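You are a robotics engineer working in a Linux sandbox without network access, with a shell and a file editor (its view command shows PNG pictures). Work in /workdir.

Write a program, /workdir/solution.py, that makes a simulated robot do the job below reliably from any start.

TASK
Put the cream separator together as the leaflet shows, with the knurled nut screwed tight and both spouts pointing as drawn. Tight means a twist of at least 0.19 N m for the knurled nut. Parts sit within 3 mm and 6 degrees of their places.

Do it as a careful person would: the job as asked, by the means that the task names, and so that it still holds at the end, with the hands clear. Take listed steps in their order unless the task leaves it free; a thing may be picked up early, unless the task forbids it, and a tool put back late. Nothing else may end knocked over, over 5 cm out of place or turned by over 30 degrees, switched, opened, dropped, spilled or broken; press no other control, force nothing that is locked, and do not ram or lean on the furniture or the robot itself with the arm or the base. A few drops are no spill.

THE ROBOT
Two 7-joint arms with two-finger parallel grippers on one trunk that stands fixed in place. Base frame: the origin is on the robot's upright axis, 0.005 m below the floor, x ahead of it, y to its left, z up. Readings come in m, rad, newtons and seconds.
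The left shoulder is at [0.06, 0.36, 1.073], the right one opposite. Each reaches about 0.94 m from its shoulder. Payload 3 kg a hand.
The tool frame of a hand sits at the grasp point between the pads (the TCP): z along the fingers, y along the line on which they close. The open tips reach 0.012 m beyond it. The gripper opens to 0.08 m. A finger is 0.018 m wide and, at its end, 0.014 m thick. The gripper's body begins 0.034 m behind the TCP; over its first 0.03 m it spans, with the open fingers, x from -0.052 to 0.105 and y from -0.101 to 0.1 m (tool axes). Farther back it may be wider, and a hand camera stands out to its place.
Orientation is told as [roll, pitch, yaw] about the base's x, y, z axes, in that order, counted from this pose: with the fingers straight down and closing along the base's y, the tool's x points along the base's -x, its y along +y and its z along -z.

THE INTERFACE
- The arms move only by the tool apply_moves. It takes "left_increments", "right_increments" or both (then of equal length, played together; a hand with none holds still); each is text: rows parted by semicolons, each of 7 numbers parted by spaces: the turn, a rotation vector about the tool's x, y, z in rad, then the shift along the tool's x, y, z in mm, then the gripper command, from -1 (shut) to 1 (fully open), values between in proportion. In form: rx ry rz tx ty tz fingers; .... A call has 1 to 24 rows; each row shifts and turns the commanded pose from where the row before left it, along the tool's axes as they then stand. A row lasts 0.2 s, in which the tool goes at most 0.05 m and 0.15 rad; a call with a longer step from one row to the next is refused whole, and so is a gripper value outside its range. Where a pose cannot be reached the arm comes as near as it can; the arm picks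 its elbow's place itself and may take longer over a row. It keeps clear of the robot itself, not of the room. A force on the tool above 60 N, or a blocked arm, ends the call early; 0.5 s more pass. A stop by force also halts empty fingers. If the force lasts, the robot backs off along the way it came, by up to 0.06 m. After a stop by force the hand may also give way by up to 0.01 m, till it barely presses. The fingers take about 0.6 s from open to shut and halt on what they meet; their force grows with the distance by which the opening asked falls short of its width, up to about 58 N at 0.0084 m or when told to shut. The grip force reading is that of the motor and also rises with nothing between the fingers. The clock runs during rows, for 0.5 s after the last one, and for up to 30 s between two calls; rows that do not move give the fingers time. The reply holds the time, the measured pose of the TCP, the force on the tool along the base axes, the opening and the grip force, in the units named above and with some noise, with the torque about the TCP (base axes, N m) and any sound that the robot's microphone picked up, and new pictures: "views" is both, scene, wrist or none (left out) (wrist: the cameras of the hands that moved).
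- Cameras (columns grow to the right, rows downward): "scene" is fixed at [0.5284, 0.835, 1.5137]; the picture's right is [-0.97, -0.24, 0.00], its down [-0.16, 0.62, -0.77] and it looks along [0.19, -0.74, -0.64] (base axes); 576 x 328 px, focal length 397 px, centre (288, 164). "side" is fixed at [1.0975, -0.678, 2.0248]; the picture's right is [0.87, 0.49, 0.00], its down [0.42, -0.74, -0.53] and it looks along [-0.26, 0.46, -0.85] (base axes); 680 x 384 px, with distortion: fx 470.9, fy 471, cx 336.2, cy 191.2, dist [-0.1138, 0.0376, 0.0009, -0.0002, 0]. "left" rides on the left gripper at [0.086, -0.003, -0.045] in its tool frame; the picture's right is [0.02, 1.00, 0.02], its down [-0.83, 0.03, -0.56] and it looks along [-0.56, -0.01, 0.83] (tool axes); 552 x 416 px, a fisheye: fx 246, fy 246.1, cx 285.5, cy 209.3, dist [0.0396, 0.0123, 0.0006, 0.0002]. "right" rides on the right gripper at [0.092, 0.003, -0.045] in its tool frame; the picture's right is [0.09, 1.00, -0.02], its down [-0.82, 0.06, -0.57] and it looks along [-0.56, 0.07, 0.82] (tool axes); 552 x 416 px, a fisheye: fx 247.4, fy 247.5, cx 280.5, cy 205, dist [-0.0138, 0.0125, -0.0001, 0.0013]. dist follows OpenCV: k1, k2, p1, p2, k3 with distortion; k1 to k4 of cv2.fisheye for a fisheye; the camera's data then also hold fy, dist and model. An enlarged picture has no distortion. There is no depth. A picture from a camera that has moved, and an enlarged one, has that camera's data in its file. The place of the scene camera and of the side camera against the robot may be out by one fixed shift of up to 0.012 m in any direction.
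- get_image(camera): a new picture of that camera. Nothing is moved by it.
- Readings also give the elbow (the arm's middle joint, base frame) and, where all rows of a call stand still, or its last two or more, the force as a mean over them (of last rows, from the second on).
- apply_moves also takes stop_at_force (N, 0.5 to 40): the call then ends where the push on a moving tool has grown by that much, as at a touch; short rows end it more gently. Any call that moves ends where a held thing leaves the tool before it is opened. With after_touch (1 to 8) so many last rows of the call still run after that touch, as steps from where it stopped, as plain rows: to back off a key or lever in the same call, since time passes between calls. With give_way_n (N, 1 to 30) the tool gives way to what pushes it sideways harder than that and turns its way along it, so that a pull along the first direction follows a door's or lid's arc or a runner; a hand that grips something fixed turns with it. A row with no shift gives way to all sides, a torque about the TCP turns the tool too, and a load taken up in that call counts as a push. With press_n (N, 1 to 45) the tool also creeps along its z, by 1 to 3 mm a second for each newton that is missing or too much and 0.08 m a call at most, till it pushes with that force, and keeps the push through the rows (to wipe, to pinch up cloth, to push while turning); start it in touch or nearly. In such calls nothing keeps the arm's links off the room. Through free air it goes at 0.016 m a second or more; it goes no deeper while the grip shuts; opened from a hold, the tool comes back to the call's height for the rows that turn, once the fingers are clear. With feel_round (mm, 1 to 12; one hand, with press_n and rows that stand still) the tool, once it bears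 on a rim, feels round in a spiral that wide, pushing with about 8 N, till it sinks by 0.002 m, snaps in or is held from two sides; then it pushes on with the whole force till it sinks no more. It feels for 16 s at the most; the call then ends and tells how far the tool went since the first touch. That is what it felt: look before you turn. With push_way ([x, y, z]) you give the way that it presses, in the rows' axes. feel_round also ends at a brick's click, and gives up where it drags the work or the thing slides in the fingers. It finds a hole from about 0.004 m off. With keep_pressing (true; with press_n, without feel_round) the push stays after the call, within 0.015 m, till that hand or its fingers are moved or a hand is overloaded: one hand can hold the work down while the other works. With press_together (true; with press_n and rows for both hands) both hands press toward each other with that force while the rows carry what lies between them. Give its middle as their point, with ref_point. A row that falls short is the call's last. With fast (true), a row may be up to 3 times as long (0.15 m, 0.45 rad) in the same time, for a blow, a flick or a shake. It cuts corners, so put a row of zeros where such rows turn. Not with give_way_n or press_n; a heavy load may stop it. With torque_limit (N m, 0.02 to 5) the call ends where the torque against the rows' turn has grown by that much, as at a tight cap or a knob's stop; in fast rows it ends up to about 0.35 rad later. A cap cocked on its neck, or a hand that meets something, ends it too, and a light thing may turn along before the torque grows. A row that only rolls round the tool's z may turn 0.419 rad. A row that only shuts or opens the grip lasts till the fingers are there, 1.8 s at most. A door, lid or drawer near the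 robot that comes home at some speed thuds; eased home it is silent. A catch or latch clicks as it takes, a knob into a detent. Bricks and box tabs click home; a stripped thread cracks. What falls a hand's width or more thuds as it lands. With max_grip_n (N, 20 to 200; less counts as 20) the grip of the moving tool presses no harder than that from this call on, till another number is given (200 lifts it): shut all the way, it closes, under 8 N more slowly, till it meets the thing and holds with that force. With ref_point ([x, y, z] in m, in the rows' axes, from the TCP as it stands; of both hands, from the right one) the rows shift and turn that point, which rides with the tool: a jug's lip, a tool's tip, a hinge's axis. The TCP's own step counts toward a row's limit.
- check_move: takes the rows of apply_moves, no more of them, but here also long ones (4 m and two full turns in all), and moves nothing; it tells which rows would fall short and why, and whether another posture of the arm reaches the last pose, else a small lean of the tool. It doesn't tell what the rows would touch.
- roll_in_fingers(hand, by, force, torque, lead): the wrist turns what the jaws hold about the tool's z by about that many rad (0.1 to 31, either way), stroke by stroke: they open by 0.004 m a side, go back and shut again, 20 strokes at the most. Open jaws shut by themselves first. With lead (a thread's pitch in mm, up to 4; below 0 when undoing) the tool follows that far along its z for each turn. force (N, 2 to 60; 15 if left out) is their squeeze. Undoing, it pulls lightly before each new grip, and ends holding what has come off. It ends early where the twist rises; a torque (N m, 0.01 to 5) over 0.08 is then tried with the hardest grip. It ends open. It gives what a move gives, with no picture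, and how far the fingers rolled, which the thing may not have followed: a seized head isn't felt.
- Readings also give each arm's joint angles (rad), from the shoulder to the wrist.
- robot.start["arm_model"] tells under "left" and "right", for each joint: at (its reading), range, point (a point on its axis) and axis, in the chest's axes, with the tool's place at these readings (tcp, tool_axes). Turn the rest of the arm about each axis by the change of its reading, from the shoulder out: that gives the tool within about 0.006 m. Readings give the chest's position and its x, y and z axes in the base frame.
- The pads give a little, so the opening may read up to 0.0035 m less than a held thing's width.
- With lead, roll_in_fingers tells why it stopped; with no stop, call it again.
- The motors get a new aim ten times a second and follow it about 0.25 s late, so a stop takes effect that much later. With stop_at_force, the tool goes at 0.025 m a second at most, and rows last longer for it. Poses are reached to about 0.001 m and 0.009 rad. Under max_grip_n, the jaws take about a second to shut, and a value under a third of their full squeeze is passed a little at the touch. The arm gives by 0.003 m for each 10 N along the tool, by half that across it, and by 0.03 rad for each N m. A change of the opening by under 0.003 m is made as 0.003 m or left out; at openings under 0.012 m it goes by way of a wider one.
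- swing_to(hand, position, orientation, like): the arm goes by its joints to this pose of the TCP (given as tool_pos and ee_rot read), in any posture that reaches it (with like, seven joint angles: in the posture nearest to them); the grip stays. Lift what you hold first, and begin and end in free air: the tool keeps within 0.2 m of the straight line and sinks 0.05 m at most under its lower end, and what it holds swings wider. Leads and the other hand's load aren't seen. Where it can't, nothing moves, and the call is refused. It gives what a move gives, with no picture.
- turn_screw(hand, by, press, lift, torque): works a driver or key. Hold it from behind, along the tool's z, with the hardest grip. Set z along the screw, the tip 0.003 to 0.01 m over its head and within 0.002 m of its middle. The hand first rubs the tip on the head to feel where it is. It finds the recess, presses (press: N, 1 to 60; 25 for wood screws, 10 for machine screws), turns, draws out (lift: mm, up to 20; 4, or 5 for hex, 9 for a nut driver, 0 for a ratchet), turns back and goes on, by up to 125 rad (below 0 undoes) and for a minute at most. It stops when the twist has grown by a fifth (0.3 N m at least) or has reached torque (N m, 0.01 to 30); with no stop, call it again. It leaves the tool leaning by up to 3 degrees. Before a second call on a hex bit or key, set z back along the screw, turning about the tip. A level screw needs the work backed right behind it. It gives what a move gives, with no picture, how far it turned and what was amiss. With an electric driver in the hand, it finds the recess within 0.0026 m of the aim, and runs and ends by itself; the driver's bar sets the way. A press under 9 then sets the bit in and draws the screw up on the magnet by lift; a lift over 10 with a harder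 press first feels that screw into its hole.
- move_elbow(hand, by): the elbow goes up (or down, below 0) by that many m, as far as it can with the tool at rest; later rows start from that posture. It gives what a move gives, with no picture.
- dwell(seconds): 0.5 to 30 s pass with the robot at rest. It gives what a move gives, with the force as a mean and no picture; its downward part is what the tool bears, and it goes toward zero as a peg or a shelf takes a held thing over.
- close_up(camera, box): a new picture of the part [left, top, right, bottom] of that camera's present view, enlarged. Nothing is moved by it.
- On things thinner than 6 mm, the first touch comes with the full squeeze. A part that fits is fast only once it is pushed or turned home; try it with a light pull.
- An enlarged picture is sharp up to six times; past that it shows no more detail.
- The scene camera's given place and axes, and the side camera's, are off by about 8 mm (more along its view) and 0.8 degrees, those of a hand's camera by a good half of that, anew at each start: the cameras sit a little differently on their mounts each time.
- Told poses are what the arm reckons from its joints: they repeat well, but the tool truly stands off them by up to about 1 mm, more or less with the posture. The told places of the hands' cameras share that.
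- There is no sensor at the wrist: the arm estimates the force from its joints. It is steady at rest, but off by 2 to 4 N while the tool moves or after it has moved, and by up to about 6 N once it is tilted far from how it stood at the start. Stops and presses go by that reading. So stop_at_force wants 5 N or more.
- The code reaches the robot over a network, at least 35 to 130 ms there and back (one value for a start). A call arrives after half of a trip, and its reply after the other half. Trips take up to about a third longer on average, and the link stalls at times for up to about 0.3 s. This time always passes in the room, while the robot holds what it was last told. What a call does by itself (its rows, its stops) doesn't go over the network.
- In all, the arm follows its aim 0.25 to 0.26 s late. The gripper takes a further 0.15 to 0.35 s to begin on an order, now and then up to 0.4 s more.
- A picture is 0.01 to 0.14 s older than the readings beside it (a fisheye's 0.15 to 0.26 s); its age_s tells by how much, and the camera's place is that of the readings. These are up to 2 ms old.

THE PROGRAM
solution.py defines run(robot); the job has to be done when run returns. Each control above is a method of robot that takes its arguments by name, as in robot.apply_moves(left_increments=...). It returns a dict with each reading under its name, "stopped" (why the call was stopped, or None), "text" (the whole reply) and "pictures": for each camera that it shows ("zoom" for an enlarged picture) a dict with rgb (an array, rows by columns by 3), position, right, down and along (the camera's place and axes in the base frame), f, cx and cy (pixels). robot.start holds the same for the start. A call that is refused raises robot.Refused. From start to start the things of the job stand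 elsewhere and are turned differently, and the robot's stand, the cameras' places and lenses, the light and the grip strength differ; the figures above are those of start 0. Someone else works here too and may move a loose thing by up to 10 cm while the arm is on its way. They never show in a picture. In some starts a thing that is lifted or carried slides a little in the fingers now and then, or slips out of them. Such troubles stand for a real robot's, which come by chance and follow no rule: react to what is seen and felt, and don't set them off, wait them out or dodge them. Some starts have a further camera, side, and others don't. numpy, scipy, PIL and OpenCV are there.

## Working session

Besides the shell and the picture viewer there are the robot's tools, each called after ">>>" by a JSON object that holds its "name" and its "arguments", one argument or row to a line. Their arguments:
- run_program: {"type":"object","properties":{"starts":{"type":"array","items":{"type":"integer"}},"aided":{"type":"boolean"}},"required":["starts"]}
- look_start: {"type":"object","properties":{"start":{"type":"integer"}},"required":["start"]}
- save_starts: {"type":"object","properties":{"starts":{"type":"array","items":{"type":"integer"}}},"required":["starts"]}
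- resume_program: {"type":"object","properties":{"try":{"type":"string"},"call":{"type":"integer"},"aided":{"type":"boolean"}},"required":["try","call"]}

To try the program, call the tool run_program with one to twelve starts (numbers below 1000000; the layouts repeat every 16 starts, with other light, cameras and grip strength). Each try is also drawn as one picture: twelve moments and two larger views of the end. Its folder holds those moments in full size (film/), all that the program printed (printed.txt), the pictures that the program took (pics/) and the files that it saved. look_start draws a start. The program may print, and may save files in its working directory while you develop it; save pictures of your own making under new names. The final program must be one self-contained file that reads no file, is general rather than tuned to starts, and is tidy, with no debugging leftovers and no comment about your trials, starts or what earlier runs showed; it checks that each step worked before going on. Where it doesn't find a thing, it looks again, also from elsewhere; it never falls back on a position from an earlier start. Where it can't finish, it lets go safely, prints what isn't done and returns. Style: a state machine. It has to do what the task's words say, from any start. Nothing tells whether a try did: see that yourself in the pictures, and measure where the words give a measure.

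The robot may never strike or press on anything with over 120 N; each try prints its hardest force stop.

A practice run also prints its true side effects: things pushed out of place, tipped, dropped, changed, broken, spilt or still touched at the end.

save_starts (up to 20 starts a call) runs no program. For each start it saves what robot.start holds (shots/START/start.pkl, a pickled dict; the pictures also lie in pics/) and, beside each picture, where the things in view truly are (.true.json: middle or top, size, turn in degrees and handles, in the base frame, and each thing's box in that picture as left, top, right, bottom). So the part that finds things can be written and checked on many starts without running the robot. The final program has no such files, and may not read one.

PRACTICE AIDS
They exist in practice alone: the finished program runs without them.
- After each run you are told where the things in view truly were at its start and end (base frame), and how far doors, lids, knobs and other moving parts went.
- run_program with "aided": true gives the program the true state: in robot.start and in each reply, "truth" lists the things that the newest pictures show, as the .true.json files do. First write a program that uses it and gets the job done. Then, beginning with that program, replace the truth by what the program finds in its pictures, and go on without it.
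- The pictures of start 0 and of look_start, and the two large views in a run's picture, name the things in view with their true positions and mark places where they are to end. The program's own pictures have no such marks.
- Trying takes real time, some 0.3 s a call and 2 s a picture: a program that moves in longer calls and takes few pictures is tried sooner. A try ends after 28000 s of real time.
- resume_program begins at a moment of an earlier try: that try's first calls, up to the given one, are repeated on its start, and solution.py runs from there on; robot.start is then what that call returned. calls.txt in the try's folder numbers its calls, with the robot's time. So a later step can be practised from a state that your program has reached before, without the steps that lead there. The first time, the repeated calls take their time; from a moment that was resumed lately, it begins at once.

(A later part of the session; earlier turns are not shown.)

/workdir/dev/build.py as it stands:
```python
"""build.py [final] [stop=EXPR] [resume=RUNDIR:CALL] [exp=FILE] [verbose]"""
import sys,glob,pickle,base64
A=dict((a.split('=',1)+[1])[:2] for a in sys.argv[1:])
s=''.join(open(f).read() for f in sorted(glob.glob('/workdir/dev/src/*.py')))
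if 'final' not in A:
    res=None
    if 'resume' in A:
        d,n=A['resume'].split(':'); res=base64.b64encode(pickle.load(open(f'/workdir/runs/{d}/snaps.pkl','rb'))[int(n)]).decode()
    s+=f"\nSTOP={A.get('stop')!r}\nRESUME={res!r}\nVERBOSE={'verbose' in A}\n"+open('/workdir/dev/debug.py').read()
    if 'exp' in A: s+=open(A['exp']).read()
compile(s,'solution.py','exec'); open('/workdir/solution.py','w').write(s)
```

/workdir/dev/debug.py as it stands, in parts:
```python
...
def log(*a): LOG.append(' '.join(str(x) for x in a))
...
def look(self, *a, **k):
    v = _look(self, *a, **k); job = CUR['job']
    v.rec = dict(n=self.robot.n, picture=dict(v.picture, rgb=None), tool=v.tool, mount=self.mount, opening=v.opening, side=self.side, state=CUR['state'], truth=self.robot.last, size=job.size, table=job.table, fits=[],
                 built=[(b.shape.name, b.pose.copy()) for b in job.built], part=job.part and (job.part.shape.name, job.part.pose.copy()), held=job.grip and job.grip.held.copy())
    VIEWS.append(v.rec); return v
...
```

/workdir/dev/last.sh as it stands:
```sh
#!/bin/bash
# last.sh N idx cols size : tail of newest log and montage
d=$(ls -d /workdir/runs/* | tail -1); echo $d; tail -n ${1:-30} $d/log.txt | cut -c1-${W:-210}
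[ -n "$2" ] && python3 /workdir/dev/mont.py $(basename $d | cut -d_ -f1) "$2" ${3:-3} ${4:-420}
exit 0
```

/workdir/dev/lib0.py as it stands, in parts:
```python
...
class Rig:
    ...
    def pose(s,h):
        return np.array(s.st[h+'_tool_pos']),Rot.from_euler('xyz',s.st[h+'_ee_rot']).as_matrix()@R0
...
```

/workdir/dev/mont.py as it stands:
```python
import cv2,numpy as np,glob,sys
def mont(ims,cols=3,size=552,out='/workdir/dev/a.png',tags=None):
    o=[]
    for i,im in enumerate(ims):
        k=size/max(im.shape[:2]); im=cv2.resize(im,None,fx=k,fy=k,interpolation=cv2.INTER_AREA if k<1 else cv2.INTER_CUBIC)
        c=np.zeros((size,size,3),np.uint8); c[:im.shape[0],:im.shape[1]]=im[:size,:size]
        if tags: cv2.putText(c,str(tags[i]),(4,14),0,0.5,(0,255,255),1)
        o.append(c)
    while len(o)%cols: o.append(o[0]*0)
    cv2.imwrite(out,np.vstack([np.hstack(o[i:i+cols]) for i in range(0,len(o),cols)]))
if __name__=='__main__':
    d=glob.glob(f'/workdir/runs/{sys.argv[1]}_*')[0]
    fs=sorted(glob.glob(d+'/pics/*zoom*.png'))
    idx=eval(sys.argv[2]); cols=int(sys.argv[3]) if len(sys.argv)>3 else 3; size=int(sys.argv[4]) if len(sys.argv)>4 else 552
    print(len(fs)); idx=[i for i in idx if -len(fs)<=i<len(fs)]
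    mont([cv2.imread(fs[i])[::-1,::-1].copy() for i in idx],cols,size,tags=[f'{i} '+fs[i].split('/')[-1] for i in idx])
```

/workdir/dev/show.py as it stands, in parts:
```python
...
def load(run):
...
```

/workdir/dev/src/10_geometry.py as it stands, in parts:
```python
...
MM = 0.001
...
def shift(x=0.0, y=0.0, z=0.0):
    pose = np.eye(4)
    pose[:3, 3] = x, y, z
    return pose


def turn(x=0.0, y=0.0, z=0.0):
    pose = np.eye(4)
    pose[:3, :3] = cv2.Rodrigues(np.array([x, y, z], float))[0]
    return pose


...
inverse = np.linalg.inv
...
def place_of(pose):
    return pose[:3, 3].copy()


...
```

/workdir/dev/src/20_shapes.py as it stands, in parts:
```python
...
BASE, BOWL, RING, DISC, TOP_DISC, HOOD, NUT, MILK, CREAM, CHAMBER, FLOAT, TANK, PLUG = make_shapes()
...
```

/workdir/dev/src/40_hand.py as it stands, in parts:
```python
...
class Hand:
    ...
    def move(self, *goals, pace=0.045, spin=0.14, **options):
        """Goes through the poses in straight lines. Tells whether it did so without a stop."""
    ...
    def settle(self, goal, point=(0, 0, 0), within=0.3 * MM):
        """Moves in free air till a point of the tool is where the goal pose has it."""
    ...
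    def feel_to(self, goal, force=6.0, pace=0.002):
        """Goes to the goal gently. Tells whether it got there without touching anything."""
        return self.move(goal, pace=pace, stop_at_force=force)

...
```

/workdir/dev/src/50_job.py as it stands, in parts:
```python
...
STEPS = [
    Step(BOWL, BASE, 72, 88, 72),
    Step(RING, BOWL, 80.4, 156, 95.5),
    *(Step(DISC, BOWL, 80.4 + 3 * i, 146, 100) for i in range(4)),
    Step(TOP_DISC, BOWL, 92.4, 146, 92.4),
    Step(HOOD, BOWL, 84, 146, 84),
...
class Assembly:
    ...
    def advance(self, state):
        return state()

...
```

View /workdir/dev/a.png

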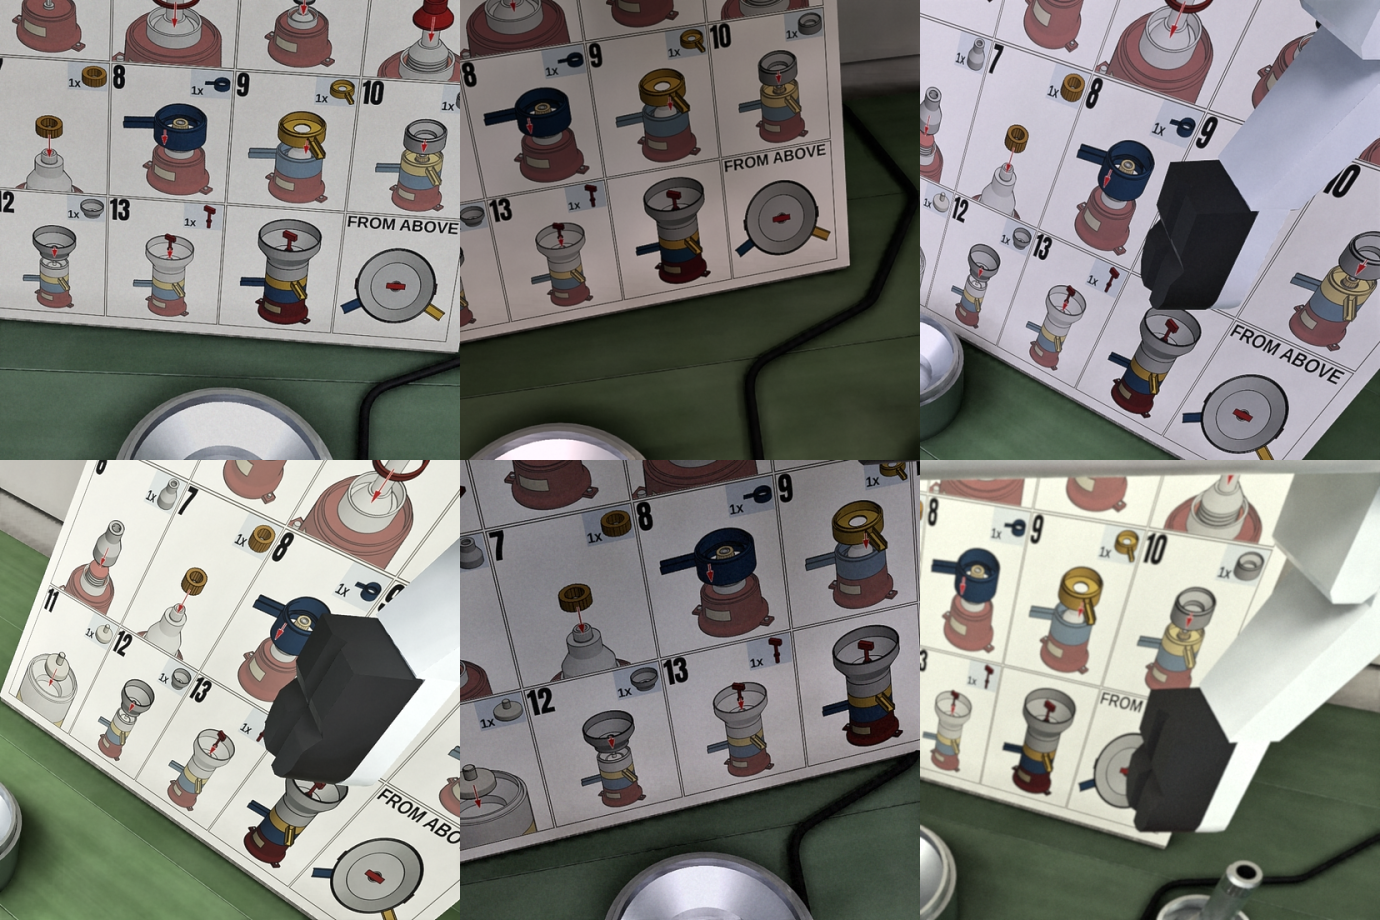

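```bash
cd /workdir/dev && python3 - <<'EOF'
import glob,cv2,pickle,numpy as np
from mont import mont
ims=[]
for s,c in ((0,(395,287)),(2,(780-460,217)),(5,(1244-920,415))):
    S=pickle.load(open(f'/workdir/runs/006_start{s}/pics.pkl','rb'))
    p=[x for x in S if x['tag']=='leafzoom'][0]; q=[x for x in S if x['tag']=='leaf'][0]
    t=[t for t in q['truth'] if t['name']=='leaflet'][0]
    R=np.stack([p['right'],p['down'],p['along']],1); E=np.array(p['position'])
    u,v=551-c[0]*552/460,551-c[1]*552/460
    d=R@[(u-p['cx'])/p['f'],(v-p['cy'])/p['f'],1]; d/=np.linalg.norm(d); P=E+d*0.45
    a=np.radians(t['yaw']); h=np.array([np.cos(a),np.sin(a),0]); back=np.cross([0,0,1],h)
    best=None
    for lean in np.radians(np.arange(20,45,1)):
        up=np.cos(lean)*np.array([0,0,1])+np.sin(lean)*back
        g=(np.indices((500,500))-250)*0.00018
        X=(P+g[1][...,None]*h-g[0][...,None]*up-E)@R
        im=cv2.remap(p['rgb'],(X[...,0]/X[...,2]*p['f']+p['cx']-.5).astype('f'),(X[...,1]/X[...,2]*p['f']+p['cy']-.5).astype('f'),cv2.INTER_CUBIC)
        pol=cv2.warpPolar(im.mean(2).astype('f'),(250,360),(250,250),250,0)
        r=110+pol[:,110:190].argmin(1); an=np.radians(np.arange(360)); pts=np.stack([250+r*np.cos(an),250+r*np.sin(an)],1).astype('f')
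        ok=abs(r-np.median(r))<22
        for _ in range(5):
            A=np.stack([an*0+1,np.cos(an),np.sin(an),np.cos(2*an),np.sin(2*an)],1); k=np.linalg.lstsq(A[ok],r[ok],rcond=None)[0]; ok=abs(A@k-r)<4
        if best is None or abs(k[3])<abs(best[0][3]): best=(k,lean,im)
    k,lean,im=best; C=250+k[1:3]
    L=np.log(im.astype('f')+6); yy,xx=np.indices((500,500)); rr=np.hypot(xx-C[0],yy-C[1])/k[0]
    out=[]
    for m in ((L[...,2]-L[...,0]>0.5),(L[...,1]-L[...,2]>0.5)):
        m=m&(rr>1.05)&(rr<1.6); out.append((round(np.degrees(np.arctan2(xx[m].mean()-C[0],yy[m].mean()-C[1])),1),round(rr[m].max(),2)))
    print(s,'lean',np.degrees(lean),k.round(1),out); ims.append(im[...,::-1].copy())
mont(ims,3,500)
EOF
```

```text
0 lean 29.999999999999996 [ 1.378e+02 -6.000e-01 -5.600e+00  1.000e-01 -1.000e-01] [(np.float64(-59.8), np.float64(1.5)), (np.float64(60.1), np.float64(1.5))]
2 lean 28.0 [137.2   3.    2.8  -0.    1.6] [(np.float64(-59.5), np.float64(1.47)), (np.float64(60.4), np.float64(1.51))]
5 lean 29.000000000000004 [ 1.522e+02 -8.200e+00  1.700e+00  1.000e-01 -2.000e-01] [(np.float64(-59.9), np.float64(1.6)), (np.float64(60.5), np.float64(1.46))]
```

View /workdir/dev/a.png

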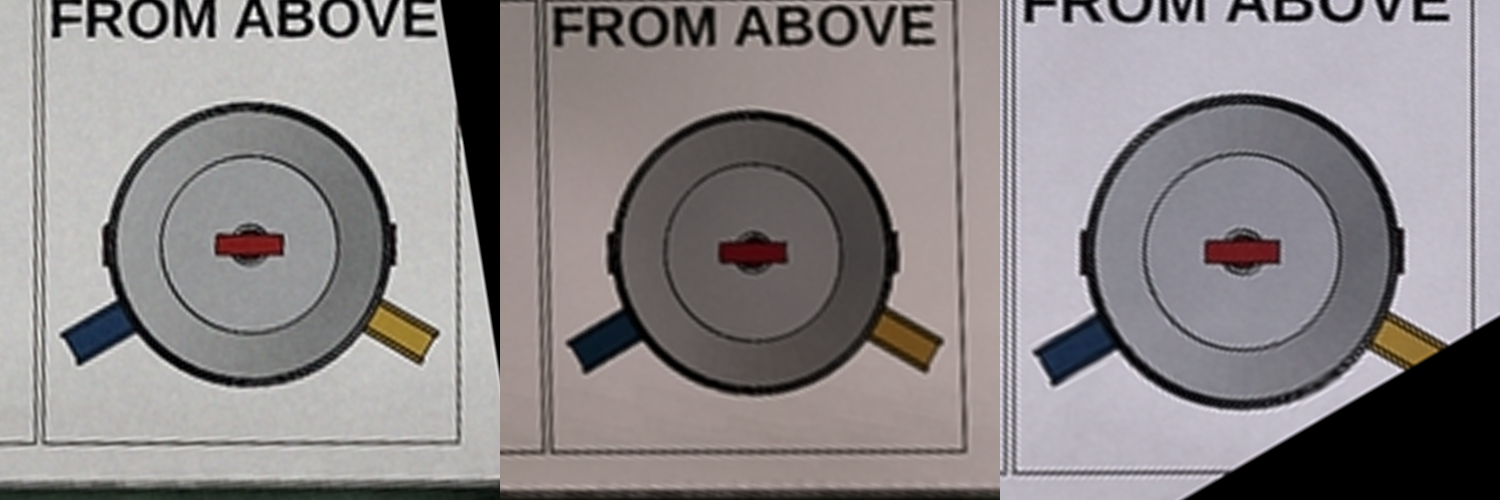

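```bash
cd /workdir/dev && cat > x3.py <<'EOF'
def experiment(job, spy):
    job.todo=[s for s in STEPS if s.shape is HOOD]
    state=job.choose
    while state.__name__!='lower': state=job.advance(state)
    hand, part, grip = job.hand, job.part, job.grip
    def tool_at(h,a=0,x=0,y=0): return shift(x*MM,y*MM)@job.goal@turn(z=np.radians(a))@shift(z=h*MM)@inverse(grip.held)
    hand.settle(tool_at(149),place_of(grip.held))
    hand.feel_to(tool_at(93),pace=0.004)
    for a in range(0,31,5):
        row=[]
        for x,y in ((0,0),(.8,0),(0,.8),(-.8,0),(0,-.8)):
            hand.settle(tool_at(93,a,x,y),place_of(grip.held))
            hand.feel_to(tool_at(85,a,x,y))
            p=(place_of(hand.pose@grip.held)-place_of(job.goal))*1e3
            row.append('%s%s'%(p,'*' if p[2]>86.5 else ''))
            hand.move(tool_at(93,a,x,y))
        hand.look(place_of(hand.pose),0.06)
        log('ROW',a,[(t['yaw'],t['tilt']) for t in spy.last if t['name'] in('bowl hood','bowl bottom')],*row)
EOF
python3 build.py resume=010_start0:102 exp=x3.py
```

```text
(no output)
```

>>> {"name": "resume_program", "arguments": {
  "try": "010_start0",
  "call": 102,
  "aided": true
}}

```text
start 0: the program ran to its end; ended at 170 s after 7 calls; force stops 0; side effects: none; picture: runs/020_start0/film.png
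truly, at the start (base frame, m): bowl bottom middle [0.596, 0.047, 0.782], turned -91.0 degrees; rubber ring middle [0.678, -0.29, 0.766]; cone disc middle [0.615, -0.208, 0.772], turned -163.0 degrees; cone disc middle [0.607, -0.282, 0.772], turned -16.0 degrees; cone disc middle [0.599, -0.357, 0.772], turned -140.0 degrees; cone disc middle [0.591, -0.431, 0.772], turned -45.0 degrees; top disc middle [0.686, -0.216, 0.778], turned -99.0 degrees; bowl hood middle [0.84, -0.152, 0.77], turned -92.0 degrees; milk spout middle [0.634, 0.315, 0.771], turned -94.0 degrees; cream spout middle [0.887, -0.294, 0.763], turned 75.0 degrees; float chamber middle [0.856, 0.061, 0.768], turned -142.0 degrees; float middle [0.578, 0.174, 0.76], turned -109.0 degrees; milk tank middle [0.849, 0.412, 0.784], turned -86.0 degrees; tap plug middle [0.648, -0.453, 0.796], turned -130.0 degrees; knurled nut middle [0.677, -0.378, 0.761], turned 103.0 degrees; drying board middle [0.639, -0.323, 0.763], turned -96.0 degrees
truly, at the end (base frame, m): bowl bottom middle [0.725, -0.003, 0.854], turned -93.0 degrees; rubber ring middle [0.678, -0.29, 0.766]; cone disc middle [0.615, -0.208, 0.772], turned -163.0 degrees; cone disc middle [0.607, -0.282, 0.772], turned -16.0 degrees; cone disc middle [0.599, -0.357, 0.772], turned -140.0 degrees; cone disc middle [0.591, -0.431, 0.772], turned -45.0 degrees; top disc middle [0.686, -0.216, 0.778], turned -99.0 degrees; bowl hood middle [0.913, -0.124, 0.77], turned -92.0 degrees; milk spout middle [0.634, 0.315, 0.771], turned -94.0 degrees; cream spout middle [0.887, -0.294, 0.763], turned 75.0 degrees; float chamber middle [0.856, 0.061, 0.768], turned -142.0 degrees; float middle [0.578, 0.174, 0.76], turned -109.0 degrees; milk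 tank middle [0.849, 0.412, 0.784], turned -86.0 degrees; tap plug middle [0.648, -0.453, 0.796], turned -130.0 degrees; knurled nut middle [0.677, -0.378, 0.761], turned 103.0 degrees; drying board middle [0.639, -0.323, 0.763], turned -96.0 degrees
eback (most recent call last):
  File "solution.py", line 1350, in run
    if 'experiment' in globals(): CUR['state'] = 'exp'; experiment(job, spy)
                                                        ~~~~~~~~~~^^^^^^^^^^
  File "solution.py", line 1361, in experiment
    while state.__name__!='lower': state=job.advance(state)
                                         ~~~~~~~~~~~^^^^^^^
  File "solution.py", line 1333, in advance
    nxt = adv(self, state)
  File "solution.py", line 876, in advance
    return state()
  File "solution.py", line 1130, in approach
    raise Setback(f"the {part.shape.name} is no longer where it was")
<run_path>.Setback: the bowl hood is no longer where it was

done 14, real 8 s
```

```bash
cd /workdir/dev && W=700 ./last.sh 400 | grep "ROW\|fit\|Error"
```

```text
    fit#106 1 bowl hood [ 840.1 -152.5  745.1] h0.0 t0.0 m0.75 TRUE-seen [-0.1  0.5 -0. ] yaw -92.0 tilt 0 z [0.745, 0.795]
    fit#109 1 bowl hood [ 838.7 -156.6  745.1] h0.0 t0.0 m0.02 TRUE-seen [74.3 32.6 -0. ] yaw -92.0 tilt 0 z [0.745, 0.795]
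    fit#109 2 bowl hood [ 838.8 -156.6  745.2] h0.0 t0.0 m0.02 TRUE-seen [74.2 32.6 -0.1] yaw -92.0 tilt 0 z [0.745, 0.795]
```

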